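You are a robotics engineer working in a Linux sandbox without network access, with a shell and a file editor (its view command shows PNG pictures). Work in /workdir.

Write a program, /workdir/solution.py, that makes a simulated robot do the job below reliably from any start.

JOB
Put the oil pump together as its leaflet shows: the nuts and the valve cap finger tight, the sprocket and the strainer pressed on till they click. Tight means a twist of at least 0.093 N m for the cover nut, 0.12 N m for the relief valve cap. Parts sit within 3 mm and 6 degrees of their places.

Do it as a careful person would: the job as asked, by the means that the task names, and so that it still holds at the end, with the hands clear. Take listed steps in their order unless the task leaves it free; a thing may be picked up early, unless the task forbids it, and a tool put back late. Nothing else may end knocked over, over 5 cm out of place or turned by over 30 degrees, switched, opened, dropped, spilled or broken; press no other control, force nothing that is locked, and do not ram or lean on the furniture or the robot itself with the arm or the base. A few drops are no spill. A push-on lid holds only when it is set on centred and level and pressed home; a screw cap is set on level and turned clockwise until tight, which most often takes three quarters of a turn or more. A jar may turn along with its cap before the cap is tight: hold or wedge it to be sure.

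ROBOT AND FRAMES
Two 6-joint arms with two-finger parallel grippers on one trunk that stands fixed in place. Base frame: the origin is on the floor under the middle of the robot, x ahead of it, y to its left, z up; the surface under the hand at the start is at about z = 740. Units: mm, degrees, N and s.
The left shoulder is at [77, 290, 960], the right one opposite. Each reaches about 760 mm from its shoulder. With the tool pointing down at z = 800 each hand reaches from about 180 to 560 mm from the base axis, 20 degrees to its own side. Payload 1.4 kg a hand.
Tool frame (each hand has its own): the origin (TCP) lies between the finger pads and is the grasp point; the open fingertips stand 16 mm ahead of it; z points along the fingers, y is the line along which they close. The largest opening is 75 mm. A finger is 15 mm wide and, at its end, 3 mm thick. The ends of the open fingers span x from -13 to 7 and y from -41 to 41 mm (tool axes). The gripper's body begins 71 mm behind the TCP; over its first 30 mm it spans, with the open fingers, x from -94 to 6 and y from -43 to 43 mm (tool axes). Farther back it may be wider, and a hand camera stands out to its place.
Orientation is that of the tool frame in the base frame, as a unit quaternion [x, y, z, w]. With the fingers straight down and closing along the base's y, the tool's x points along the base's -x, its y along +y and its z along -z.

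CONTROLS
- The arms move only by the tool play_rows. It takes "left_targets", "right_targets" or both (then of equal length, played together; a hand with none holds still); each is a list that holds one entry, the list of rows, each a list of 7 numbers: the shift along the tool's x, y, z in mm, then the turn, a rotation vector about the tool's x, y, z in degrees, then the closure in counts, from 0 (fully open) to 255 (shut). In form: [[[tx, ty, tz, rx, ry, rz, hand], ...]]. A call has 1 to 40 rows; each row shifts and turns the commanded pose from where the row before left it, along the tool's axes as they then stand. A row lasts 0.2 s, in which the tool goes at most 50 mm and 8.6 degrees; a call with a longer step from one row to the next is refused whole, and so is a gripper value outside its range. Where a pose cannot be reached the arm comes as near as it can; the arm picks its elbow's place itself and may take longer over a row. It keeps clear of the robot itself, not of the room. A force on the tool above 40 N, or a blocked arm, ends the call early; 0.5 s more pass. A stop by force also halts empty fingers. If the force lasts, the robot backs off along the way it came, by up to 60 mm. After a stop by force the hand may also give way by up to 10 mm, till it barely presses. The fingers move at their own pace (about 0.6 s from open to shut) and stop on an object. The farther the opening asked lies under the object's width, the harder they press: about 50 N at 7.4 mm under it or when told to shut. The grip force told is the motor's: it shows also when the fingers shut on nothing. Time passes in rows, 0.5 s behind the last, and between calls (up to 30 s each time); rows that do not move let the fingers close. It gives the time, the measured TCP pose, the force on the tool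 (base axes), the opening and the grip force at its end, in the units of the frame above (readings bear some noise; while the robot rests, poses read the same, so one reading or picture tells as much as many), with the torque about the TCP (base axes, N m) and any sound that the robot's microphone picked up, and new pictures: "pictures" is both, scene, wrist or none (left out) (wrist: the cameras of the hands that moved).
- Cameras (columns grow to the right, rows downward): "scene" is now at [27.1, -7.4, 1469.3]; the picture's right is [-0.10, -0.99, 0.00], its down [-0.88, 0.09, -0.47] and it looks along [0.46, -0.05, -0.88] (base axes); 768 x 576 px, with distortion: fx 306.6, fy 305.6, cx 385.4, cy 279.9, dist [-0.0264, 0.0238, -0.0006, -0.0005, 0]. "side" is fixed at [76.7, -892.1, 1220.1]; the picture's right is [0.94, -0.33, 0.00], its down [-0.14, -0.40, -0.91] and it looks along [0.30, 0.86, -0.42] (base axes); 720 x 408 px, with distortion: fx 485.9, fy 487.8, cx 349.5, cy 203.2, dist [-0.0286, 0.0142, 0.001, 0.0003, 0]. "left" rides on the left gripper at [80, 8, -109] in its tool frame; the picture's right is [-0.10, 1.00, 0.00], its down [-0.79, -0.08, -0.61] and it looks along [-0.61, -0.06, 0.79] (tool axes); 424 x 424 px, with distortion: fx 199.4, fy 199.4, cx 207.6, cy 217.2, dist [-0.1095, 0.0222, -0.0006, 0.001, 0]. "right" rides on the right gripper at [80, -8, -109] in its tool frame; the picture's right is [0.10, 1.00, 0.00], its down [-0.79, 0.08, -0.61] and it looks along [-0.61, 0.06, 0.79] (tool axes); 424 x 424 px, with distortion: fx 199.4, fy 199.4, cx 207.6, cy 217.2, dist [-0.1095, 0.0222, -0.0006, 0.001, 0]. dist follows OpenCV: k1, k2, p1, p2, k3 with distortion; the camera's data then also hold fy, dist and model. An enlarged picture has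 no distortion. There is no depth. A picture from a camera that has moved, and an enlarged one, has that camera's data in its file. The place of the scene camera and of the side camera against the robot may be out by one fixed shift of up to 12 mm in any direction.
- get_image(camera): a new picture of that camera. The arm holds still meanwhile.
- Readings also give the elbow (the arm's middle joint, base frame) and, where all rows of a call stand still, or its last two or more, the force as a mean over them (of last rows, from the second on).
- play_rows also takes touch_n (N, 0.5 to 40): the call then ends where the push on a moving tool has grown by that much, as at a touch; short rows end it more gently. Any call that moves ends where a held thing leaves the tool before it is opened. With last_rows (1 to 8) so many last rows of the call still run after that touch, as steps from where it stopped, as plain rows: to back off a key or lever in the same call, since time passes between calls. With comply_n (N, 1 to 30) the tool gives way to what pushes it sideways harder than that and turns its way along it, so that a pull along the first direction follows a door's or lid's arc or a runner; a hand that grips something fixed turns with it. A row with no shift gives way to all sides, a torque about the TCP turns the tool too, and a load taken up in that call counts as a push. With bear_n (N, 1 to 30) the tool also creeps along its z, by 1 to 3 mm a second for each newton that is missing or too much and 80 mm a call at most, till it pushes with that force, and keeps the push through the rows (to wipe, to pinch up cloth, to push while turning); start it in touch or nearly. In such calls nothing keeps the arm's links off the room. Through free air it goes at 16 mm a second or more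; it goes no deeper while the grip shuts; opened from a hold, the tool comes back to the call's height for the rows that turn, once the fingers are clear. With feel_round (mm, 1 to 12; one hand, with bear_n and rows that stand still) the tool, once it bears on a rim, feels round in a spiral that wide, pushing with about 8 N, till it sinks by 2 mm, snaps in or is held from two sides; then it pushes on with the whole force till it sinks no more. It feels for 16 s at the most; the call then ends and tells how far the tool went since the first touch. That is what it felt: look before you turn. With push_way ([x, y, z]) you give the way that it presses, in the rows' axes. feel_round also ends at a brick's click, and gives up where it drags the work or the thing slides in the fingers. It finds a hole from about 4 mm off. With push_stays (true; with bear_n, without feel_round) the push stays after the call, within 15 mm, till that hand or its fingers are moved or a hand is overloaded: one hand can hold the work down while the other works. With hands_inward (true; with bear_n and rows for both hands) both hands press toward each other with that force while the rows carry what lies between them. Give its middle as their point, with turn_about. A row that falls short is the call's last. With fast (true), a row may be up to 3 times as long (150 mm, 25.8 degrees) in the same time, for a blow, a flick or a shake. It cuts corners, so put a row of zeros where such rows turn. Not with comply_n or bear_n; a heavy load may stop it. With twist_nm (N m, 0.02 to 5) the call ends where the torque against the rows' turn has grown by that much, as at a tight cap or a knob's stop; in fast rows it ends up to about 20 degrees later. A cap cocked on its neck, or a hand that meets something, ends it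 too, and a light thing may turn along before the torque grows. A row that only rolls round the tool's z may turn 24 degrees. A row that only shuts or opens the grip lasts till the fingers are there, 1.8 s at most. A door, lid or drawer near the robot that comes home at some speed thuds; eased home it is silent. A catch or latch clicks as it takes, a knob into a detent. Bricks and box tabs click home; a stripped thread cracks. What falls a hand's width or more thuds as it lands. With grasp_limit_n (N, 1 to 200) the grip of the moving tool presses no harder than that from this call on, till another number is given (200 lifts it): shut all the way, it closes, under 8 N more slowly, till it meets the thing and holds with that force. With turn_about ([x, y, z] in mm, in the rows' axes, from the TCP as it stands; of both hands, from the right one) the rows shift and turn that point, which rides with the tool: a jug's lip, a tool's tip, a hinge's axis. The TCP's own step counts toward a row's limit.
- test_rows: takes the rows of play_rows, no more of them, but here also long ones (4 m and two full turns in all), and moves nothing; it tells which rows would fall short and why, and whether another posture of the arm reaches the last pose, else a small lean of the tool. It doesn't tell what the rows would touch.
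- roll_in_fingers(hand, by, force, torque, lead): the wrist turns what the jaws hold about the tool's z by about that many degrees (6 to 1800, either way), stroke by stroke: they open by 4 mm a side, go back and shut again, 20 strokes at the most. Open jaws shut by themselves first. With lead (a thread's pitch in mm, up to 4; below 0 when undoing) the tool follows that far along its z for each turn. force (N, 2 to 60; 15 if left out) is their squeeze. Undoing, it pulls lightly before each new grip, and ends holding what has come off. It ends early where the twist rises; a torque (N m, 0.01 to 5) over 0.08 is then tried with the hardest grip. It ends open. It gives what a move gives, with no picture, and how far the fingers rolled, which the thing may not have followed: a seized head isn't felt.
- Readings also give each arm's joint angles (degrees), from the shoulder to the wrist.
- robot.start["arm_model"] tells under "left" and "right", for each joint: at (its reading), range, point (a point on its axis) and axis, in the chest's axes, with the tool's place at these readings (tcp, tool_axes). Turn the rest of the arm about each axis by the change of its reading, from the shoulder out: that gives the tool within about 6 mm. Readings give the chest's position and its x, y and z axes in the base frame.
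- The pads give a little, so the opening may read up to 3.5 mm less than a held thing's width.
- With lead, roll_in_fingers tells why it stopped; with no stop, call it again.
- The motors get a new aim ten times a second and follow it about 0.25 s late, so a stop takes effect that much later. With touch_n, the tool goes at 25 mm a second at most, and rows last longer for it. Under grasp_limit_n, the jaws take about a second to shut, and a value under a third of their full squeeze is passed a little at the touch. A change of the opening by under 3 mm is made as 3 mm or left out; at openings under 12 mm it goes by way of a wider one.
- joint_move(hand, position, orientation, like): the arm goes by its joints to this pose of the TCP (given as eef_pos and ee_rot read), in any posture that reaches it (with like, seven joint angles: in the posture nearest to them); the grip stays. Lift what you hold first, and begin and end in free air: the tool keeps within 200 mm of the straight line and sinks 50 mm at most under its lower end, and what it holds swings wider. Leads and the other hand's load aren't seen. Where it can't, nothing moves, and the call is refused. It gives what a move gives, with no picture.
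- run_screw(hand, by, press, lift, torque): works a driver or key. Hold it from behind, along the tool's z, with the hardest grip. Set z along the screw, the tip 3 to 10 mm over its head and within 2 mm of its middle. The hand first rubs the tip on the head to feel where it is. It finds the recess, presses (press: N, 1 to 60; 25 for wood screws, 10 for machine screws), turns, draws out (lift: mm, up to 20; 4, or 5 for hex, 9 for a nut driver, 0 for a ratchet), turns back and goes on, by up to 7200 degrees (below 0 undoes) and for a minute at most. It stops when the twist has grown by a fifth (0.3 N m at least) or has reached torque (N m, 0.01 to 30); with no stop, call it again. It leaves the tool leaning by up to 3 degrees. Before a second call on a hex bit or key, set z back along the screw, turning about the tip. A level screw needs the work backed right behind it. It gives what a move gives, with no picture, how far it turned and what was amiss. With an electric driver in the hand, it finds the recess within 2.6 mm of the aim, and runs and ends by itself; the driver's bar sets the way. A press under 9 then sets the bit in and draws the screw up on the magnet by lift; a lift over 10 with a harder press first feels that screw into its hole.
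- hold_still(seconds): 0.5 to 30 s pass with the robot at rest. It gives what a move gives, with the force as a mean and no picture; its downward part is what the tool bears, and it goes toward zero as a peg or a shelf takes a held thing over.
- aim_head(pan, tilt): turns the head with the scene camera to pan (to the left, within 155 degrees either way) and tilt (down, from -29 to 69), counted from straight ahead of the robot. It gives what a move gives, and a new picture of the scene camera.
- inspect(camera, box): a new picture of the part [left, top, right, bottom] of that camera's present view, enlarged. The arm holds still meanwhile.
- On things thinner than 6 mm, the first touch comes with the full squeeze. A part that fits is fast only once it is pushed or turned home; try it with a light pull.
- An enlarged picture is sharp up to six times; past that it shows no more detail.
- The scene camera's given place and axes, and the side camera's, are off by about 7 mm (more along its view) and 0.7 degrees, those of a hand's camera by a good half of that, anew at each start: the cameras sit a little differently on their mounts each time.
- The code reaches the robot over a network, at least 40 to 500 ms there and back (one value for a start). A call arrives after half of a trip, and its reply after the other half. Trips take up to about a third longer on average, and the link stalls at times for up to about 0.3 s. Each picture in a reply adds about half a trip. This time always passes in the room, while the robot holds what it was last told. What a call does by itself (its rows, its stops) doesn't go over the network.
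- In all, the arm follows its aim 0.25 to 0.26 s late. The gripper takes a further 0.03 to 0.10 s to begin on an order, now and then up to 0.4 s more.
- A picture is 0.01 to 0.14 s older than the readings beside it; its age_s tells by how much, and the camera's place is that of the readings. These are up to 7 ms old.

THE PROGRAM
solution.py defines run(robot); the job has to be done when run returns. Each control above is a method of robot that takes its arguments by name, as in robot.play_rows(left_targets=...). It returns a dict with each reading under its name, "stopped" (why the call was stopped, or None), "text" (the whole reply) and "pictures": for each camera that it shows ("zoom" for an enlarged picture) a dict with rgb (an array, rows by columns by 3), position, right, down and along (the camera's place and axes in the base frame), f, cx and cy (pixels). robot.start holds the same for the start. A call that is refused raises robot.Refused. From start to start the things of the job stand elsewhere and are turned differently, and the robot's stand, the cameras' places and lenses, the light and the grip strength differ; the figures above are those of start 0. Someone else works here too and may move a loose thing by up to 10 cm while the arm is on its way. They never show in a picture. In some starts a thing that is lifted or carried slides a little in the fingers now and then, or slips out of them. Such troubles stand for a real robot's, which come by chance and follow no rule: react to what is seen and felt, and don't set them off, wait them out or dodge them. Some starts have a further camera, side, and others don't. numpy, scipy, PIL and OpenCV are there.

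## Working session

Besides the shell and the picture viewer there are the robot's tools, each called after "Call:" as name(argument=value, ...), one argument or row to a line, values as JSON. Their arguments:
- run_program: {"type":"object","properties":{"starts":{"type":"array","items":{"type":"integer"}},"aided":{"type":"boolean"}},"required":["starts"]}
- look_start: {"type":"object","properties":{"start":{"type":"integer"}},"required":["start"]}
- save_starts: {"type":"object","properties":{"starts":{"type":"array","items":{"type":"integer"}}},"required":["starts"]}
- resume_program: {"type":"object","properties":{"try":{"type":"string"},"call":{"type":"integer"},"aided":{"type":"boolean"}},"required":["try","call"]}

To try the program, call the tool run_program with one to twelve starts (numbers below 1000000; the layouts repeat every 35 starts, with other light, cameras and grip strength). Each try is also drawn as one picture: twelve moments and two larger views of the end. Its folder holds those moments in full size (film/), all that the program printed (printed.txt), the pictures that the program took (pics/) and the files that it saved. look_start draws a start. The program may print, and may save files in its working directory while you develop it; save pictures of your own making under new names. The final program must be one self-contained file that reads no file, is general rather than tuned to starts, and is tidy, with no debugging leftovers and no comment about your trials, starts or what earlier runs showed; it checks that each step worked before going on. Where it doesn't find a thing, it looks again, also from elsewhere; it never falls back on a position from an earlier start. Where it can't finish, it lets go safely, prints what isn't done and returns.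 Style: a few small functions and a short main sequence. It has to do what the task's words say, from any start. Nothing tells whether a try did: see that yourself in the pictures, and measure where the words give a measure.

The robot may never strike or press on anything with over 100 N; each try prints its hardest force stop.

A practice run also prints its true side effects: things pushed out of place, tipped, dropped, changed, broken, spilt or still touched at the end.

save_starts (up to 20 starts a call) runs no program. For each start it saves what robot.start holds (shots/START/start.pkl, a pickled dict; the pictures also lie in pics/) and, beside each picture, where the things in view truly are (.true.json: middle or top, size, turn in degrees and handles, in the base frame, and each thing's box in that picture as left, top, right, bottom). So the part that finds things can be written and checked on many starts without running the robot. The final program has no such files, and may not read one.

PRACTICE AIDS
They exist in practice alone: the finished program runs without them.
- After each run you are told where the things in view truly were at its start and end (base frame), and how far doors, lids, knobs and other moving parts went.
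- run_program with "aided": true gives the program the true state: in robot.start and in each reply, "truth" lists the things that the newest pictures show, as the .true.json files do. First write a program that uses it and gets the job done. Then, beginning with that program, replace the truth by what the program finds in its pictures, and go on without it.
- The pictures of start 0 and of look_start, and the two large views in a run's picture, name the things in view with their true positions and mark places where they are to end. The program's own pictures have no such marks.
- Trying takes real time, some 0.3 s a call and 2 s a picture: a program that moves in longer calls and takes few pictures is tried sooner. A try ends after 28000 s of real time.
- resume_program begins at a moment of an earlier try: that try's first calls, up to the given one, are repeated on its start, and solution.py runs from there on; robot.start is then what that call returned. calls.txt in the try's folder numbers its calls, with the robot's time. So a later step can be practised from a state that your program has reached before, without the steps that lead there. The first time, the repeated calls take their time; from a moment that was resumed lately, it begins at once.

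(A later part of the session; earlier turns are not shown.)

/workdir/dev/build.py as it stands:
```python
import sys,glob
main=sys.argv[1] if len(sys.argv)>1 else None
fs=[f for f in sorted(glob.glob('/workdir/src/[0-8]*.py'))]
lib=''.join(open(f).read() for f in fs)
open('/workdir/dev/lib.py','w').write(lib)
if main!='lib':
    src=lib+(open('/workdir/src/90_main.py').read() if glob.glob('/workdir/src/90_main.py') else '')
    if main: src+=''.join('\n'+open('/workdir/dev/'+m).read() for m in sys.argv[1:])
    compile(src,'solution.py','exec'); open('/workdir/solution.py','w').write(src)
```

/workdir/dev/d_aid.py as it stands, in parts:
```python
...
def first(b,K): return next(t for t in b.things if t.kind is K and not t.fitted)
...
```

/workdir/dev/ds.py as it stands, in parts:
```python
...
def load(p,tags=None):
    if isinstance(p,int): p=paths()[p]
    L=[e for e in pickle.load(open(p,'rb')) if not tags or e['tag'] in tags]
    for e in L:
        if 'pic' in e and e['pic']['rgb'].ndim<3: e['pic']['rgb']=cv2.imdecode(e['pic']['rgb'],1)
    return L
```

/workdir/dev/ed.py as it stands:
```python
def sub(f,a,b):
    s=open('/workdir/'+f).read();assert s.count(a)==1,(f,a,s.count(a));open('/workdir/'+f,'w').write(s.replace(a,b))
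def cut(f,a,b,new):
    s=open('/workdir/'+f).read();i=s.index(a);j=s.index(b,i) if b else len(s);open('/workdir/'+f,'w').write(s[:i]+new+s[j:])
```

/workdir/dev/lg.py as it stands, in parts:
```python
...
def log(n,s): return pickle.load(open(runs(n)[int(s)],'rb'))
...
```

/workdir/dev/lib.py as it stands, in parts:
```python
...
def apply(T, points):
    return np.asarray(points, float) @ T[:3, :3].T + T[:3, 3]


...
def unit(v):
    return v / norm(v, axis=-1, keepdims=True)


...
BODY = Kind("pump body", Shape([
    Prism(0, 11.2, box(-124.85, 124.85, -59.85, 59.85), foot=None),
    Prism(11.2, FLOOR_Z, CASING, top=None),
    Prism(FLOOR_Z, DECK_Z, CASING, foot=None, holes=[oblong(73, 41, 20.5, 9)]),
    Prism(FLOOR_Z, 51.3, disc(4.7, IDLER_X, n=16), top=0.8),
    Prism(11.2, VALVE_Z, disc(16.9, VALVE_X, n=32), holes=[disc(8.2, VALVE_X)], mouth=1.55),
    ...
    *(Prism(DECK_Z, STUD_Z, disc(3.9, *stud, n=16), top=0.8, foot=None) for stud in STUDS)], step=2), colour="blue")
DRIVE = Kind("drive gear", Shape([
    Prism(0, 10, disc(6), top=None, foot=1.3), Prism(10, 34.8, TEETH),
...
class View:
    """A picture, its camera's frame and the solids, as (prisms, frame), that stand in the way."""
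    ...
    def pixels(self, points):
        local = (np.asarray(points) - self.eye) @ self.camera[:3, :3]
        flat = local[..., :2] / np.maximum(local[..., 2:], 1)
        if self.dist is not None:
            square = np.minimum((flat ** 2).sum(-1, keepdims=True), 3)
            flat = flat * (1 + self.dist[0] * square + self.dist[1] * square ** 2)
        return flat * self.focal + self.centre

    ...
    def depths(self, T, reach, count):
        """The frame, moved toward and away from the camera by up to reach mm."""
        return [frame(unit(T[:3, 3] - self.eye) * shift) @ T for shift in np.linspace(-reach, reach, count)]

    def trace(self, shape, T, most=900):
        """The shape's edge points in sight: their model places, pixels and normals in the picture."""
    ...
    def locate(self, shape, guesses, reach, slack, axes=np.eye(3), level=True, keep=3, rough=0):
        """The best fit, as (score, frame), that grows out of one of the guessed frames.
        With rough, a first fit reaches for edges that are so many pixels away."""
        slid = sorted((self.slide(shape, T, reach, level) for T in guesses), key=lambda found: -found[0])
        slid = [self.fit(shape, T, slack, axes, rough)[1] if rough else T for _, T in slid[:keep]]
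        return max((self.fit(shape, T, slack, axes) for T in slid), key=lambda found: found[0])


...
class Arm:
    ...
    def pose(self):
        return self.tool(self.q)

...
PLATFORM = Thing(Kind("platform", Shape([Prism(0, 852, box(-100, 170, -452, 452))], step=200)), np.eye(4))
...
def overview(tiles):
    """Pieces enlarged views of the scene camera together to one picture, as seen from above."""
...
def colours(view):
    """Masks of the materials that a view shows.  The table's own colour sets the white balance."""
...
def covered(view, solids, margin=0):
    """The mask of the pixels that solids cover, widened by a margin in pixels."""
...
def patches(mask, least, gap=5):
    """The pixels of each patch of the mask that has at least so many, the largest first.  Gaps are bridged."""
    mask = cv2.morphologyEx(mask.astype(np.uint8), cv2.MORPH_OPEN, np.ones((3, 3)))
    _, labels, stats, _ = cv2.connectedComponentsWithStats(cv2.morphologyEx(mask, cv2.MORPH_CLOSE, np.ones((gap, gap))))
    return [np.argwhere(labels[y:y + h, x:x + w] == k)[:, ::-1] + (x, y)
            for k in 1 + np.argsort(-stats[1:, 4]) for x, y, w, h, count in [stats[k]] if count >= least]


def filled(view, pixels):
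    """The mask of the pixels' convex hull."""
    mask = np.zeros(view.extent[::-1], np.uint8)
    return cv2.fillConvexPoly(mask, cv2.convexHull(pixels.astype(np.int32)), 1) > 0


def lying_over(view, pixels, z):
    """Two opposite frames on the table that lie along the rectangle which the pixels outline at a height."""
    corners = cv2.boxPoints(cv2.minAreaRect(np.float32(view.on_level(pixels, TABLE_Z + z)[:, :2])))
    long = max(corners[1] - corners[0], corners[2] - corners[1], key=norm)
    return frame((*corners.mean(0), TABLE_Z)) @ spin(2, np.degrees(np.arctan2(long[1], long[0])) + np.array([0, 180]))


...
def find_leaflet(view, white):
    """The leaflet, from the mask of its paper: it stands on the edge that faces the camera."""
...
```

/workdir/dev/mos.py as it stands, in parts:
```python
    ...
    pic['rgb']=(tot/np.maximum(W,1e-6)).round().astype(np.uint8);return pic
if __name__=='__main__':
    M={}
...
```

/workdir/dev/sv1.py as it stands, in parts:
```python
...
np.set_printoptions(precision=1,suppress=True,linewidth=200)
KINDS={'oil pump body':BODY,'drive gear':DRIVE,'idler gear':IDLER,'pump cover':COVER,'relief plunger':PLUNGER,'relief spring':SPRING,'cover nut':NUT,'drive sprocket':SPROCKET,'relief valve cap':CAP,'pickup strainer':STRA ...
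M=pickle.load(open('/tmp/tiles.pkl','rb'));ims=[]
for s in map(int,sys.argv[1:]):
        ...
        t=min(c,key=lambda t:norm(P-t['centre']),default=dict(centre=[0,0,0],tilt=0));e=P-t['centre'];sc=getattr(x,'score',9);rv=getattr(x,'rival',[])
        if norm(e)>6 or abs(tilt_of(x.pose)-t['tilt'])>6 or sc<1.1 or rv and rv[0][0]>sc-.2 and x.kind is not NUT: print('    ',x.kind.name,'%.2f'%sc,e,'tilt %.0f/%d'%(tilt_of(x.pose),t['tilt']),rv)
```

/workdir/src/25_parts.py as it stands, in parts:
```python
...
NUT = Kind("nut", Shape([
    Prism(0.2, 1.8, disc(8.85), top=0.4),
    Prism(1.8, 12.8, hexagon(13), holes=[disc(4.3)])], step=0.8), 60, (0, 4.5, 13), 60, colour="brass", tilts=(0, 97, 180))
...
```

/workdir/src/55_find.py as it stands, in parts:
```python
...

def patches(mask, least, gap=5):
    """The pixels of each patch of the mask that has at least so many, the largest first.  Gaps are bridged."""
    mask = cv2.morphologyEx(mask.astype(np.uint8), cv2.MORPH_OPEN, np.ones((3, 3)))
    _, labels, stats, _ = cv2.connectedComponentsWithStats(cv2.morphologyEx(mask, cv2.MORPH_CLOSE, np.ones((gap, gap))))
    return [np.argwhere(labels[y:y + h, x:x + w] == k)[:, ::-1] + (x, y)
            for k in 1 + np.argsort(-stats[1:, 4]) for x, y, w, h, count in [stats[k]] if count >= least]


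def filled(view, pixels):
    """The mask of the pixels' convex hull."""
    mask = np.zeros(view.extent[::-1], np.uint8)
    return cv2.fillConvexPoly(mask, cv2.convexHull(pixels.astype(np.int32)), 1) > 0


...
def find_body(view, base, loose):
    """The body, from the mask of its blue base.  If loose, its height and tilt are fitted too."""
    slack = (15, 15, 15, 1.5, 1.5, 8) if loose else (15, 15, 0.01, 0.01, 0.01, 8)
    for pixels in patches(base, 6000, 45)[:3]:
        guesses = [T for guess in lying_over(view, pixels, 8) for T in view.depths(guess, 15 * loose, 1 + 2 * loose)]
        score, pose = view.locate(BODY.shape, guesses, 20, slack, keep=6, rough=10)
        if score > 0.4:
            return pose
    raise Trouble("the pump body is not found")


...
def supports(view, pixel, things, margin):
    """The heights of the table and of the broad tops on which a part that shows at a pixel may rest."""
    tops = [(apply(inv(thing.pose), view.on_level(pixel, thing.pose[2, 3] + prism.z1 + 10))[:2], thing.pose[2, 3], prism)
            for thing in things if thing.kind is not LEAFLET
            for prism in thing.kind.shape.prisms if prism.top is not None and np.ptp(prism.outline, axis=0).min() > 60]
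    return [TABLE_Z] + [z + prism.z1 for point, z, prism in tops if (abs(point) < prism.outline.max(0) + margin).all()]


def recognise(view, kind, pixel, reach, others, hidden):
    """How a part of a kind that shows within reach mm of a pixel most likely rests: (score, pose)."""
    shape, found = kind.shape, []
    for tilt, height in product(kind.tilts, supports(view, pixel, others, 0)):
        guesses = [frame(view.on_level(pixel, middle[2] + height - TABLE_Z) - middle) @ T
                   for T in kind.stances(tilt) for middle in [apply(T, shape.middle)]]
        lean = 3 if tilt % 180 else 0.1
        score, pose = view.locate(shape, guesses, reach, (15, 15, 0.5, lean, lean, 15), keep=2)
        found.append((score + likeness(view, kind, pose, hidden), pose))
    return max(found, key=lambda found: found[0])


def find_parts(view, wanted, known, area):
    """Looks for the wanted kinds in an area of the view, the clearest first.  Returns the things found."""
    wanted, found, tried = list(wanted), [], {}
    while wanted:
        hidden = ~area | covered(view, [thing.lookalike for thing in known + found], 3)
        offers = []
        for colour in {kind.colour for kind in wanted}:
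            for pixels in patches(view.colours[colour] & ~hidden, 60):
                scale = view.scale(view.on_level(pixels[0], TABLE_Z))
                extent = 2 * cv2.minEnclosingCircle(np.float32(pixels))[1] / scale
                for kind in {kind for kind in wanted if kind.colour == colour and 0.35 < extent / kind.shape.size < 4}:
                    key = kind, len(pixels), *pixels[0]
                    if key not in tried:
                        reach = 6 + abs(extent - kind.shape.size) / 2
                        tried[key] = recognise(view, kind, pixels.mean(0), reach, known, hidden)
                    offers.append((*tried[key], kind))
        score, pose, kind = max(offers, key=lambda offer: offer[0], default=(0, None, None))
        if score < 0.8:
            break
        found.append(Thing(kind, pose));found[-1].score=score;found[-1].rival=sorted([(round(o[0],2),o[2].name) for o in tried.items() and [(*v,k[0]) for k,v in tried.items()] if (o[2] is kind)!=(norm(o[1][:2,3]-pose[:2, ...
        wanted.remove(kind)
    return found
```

```bash
cd /workdir/dev; export OPENBLAS_NUM_THREADS=1; cat > sv2.py <<'E'
from lib import *
import pickle,time,sys
np.set_printoptions(precision=1,suppress=True,linewidth=200)
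M=pickle.load(open('/tmp/tiles.pkl','rb'));ims=[]
def draw(v,shape,T,im,c=(0,255,0),k=1,o=(0,0)):
    for p in v.trace(shape,T,3000)[1]: cv2.circle(im,tuple(((p+.5-o)*k-.5).round().astype(int)),0,c)
def crop(v,P,r,k,fits=()):
    c=v.pixels(np.array(P,float)).astype(int);im=cv2.resize(v.rgb[c[1]-r:c[1]+r,c[0]-r:c[0]+r],None,fx=k,fy=k,interpolation=cv2.INTER_CUBIC)
    for sh,T in fits: draw(v,sh,T,im,k=k,o=c-r)
    return im
if __name__=='__main__':
  for s in (26,9):
    v=overview([View(p) for p in M[s]['tiles']]);C=v.colours=colours(v)
    area=filled(v,patches(C['table'],5000)[0])&~covered(v,[PLATFORM.solid],15)
    known=find_leaflet(v,C['white']&area);area&=~covered(v,[x.solid for x in known])
    px=patches(C['blue']&area,6000,45);print([len(p) for p in px]);G=lying_over(v,px[0],8)
    R=[v.locate(BODY.shape,[T],20,(15,15,15,1.5,1.5,8),rough=10) for g in G for T in v.depths(g,15,3)];print([round(r[0],2) for r in R],known[0].pose[:2,3])
    ims.append(crop(v,G[0][:3,3],240,1,[(BODY.shape,G[0])]))
  for s,n in ((28,'pickup strainer'),(6,'drive sprocket'),(31,'relief spring'),(2,'drive gear')):
    v=overview([View(p) for p in M[s]['tiles']]);t=[t for t in M[s]['truth'] if t['name']==n][0];print(t);ims.append(crop(v,t['centre'],80,3))
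  cv2.imwrite('v.png',np.vstack([np.hstack(ims[:3]),np.hstack(ims[3:])])[...,::-1])
E
python3 sv2.py
```

```text
[25028, 14816]
[0.25, 0.28, 0.28, 0.23, 0.24, 0.24] [ 544.2 -662.3]
[24036, 14375]
[0.13, 0.12, 0.12, 0.15, 0.15, 0.16] [ 735.3 -186.6]
{'name': 'pickup strainer', 'centre': [577.0, -425.0, 774.0], 'size': [48.0, 48.0, 68.0], 'yaw': -110.0, 'tilt': 0, 'foot_top_z': [740.0, 808.0]}
{'name': 'drive sprocket', 'centre': [459.0, 375.0, 768.0], 'size': [52.0, 52.0, 20.0], 'yaw': -87.0, 'tilt': 0, 'foot_top_z': [758.0, 777.0]}
{'name': 'relief spring', 'centre': [404.0, -166.0, 747.0], 'size': [14.0, 14.0, 28.0], 'yaw': -14.0, 'tilt': 90, 'foot_top_z': [738.0, 755.0]}
{'name': 'drive gear', 'centre': [433.0, 513.0, 755.0], 'size': [40.0, 40.0, 83.0], 'yaw': -168.0, 'tilt': 108, 'foot_top_z': [718.0, 793.0]}
```

View /workdir/dev/v.png

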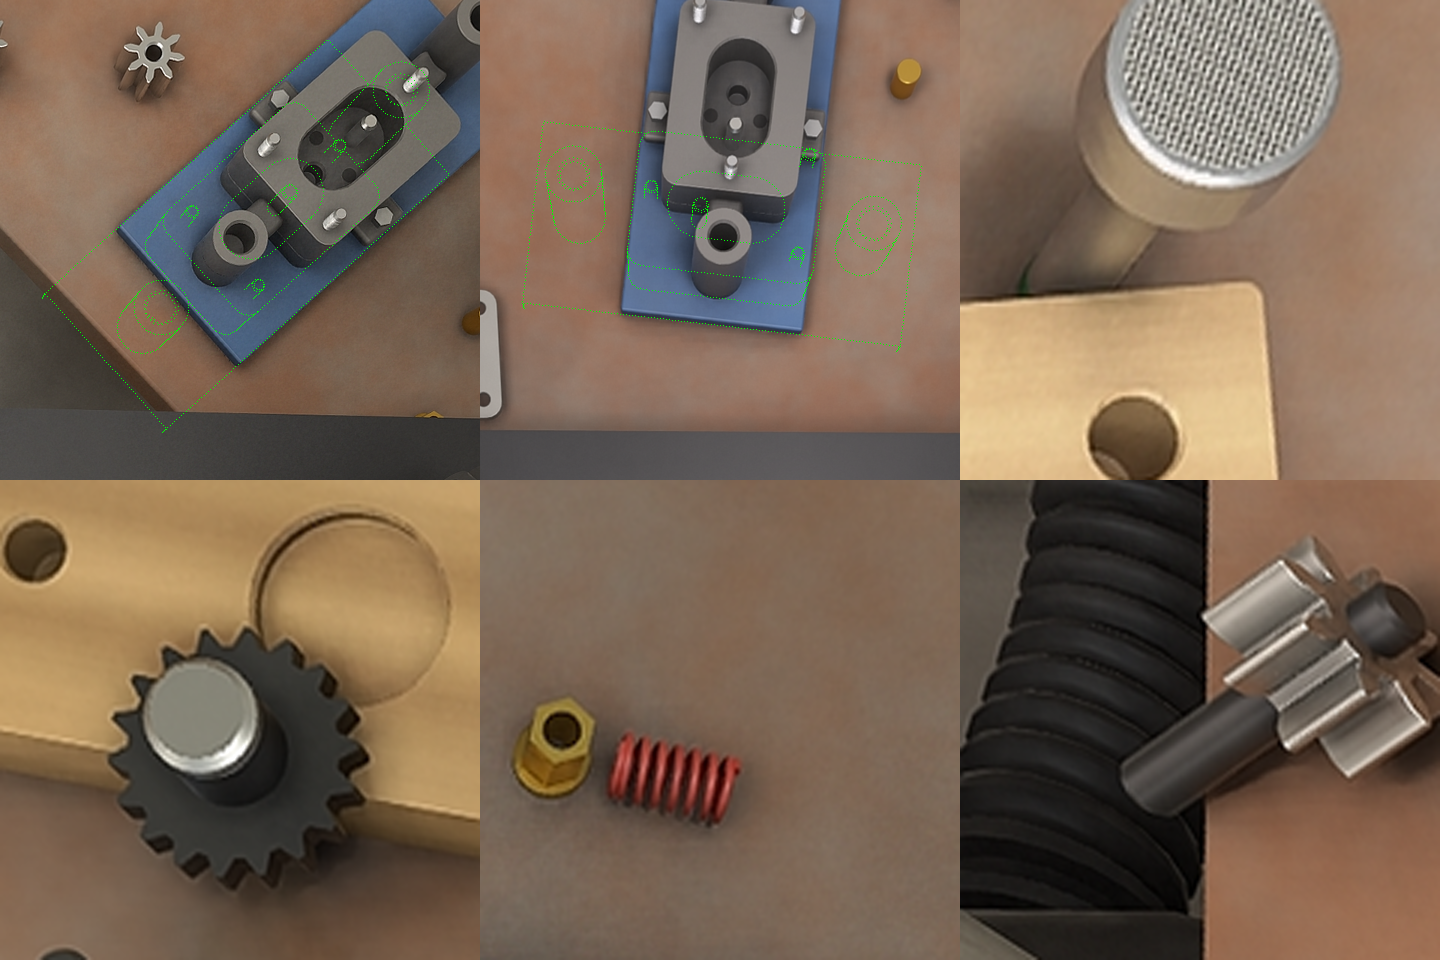

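```bash
cd /workdir/dev; export OPENBLAS_NUM_THREADS=1; python3 - <<'E'
from ed import *
cut('src/55_find.py','def patches','def filled','''def patches(mask, least, gap=3):
    """The pixels of each patch of the mask that has at least so many, the largest first.  Gaps are bridged."""
    mask = cv2.morphologyEx(mask.astype(np.uint8), cv2.MORPH_OPEN, np.ones((3, 3)))
    _, labels, boxes, _ = cv2.connectedComponentsWithStats(cv2.dilate(mask, np.ones((gap, gap))))
    labels *= mask
    found = [np.argwhere(labels[y:y + h, x:x + w] == k)[:, ::-1] + (x, y) for k, (x, y, w, h, _) in enumerate(boxes) if k]
    return sorted((pixels for pixels in found if len(pixels) >= least), key=len, reverse=True)


''')
sub('src/55_find.py','patches(base, 6000, 45)','patches(base, 6000, 65)')
sub('src/55_find.py','supports(view, pixel, others, 0)','supports(view, pixel, others, 10)')
sub('src/55_find.py','reach = 6 + abs(extent - kind.shape.size) / 2','reach = 4 + kind.shape.size / 6 + abs(extent - kind.shape.size) / 2')
sub('src/55_find.py','if score < 0.8','if score < 0.7')
sub('dev/sv1.py',"or sc<1.1 or rv and rv[0][0]>sc-.2 and x.kind is not NUT","or sc<.97")
sub('dev/sv1.py',"t['tilt']),rv)","t['tilt']))")
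sub('src/55_find.py',""";found[-1].rival=sorted([(round(o[0],2),o[2].name) for o in tried.items() and [(*v,k[0]) for k,v in tried.items()] if (o[2] is kind)!=(norm(o[1][:2,3]-pose[:2,3])<40)])[-1:]""","")
E
python3 build.py lib; python3 sv1.py 2 26 0 1 10 11 12 >s1.txt 2>&1 & python3 sv1.py 13 16 28 31 6 8 9 > s2.txt 2>&1; wait; cat s1.txt s2.txt
```

```text
2 body [  5.5 -13.1  -6.4] yaw -1 found 11 21.0s
     drive gear 0.87 [-6.5 -2.2  3. ] tilt 108/108
26 body [5.8 2.6 5.6] yaw -1 found 7 19.3s
     valve board 9.00 [59.7 60.1 -0. ] tilt 0/0
0 body [-1.1 21.5  4.2] yaw 1 found 11 41.8s
1 body [-1.3  7.2 16.7] yaw 0 found 11 27.5s
10 body [ 5.7  8.5 16.7] yaw 1 found 11 23.8s
11 body [-9.9 11.4 -0.7] yaw 0 found 11 25.5s
     drive gear 0.97 [ 1.  -0.2 -0.5] tilt 0/0
     idler gear 0.74 [ 6.4  2.9 -6.5] tilt 0/90
12 body [-10.6   1.7  -0.8] yaw -0 found 11 22.4s
13 body [ 5.2 -8.1  2.4] yaw 0 found 11 32.6s
16 body [4.4 8.4 5.9] yaw 1 found 11 22.7s
     valve board 9.00 [ 626.4 -371.3  752. ] tilt 0/0
28 body [ 7.6 12.4 -2.6] yaw 1 found 11 22.4s
31 body [ -5.    7.  -12.1] yaw 0 found 11 24.9s
     spring 1.10 [ 1.1  7.  -0. ] tilt 87/90
     valve cap 0.73 [-20.9  12.1  24. ] tilt 51/46
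6 body [-2.1  4.6 -0.3] yaw -0 found 11 26.6s
8 body [-7.1 -1.6 11. ] yaw 0 found 11 21.1s
9 body [13.9 -6.3  2.2] yaw -1 found 11 70.0s
     drive gear 1.06 [ 3.1  4.6 -8.4] tilt 0/0
```

```bash
cd /workdir/dev; export OPENBLAS_NUM_THREADS=1; cat pick.py; python3 - <<'E'
from lib import *
import pickle,glob
ims=[]
for p in sorted(glob.glob('/workdir/runs/017_start*/log.pkl')):
    L=pickle.load(open(p,'rb'));body=[e for e in L if e['tag']=='bench'][0]['body']
    for e in L:
        if e['tag']=='look' and e['by'][-1]=='settle' and e['fits'][0][0] in('relief plunger','relief spring'):
            m=apply(body,(94,0,72));d=e['camera'][:3,3]-m;print(p[-14:-8],e['fits'][0][0],'angle %.0f dist %.0f'%(np.degrees(np.arccos(unit(d)[2])),norm(d)))
            ims.append(cv2.resize(cv2.imdecode(e['jpg'],1),(400,400)))
cv2.imwrite('v.png',np.vstack([np.hstack(ims[0::2]),np.hstack(ims[1::2])])[...,::-1])
E
```

```text
from lg import *
out=[]
for a in sys.argv[2:]:
    s,i=a.split(':');L=log(sys.argv[1],s)
    for j in i.split(','): out.append(L[int(j)])
n=len(out);looks(out,list(range(n)),min(n,5),380,guess=True)
tart13 relief plunger angle 44 dist 157
tart13 relief spring angle 49 dist 168
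tart28 relief plunger angle 54 dist 168
tart28 relief spring angle 48 dist 167
start8 relief plunger angle 16 dist 190
start8 relief spring angle 28 dist 184
```

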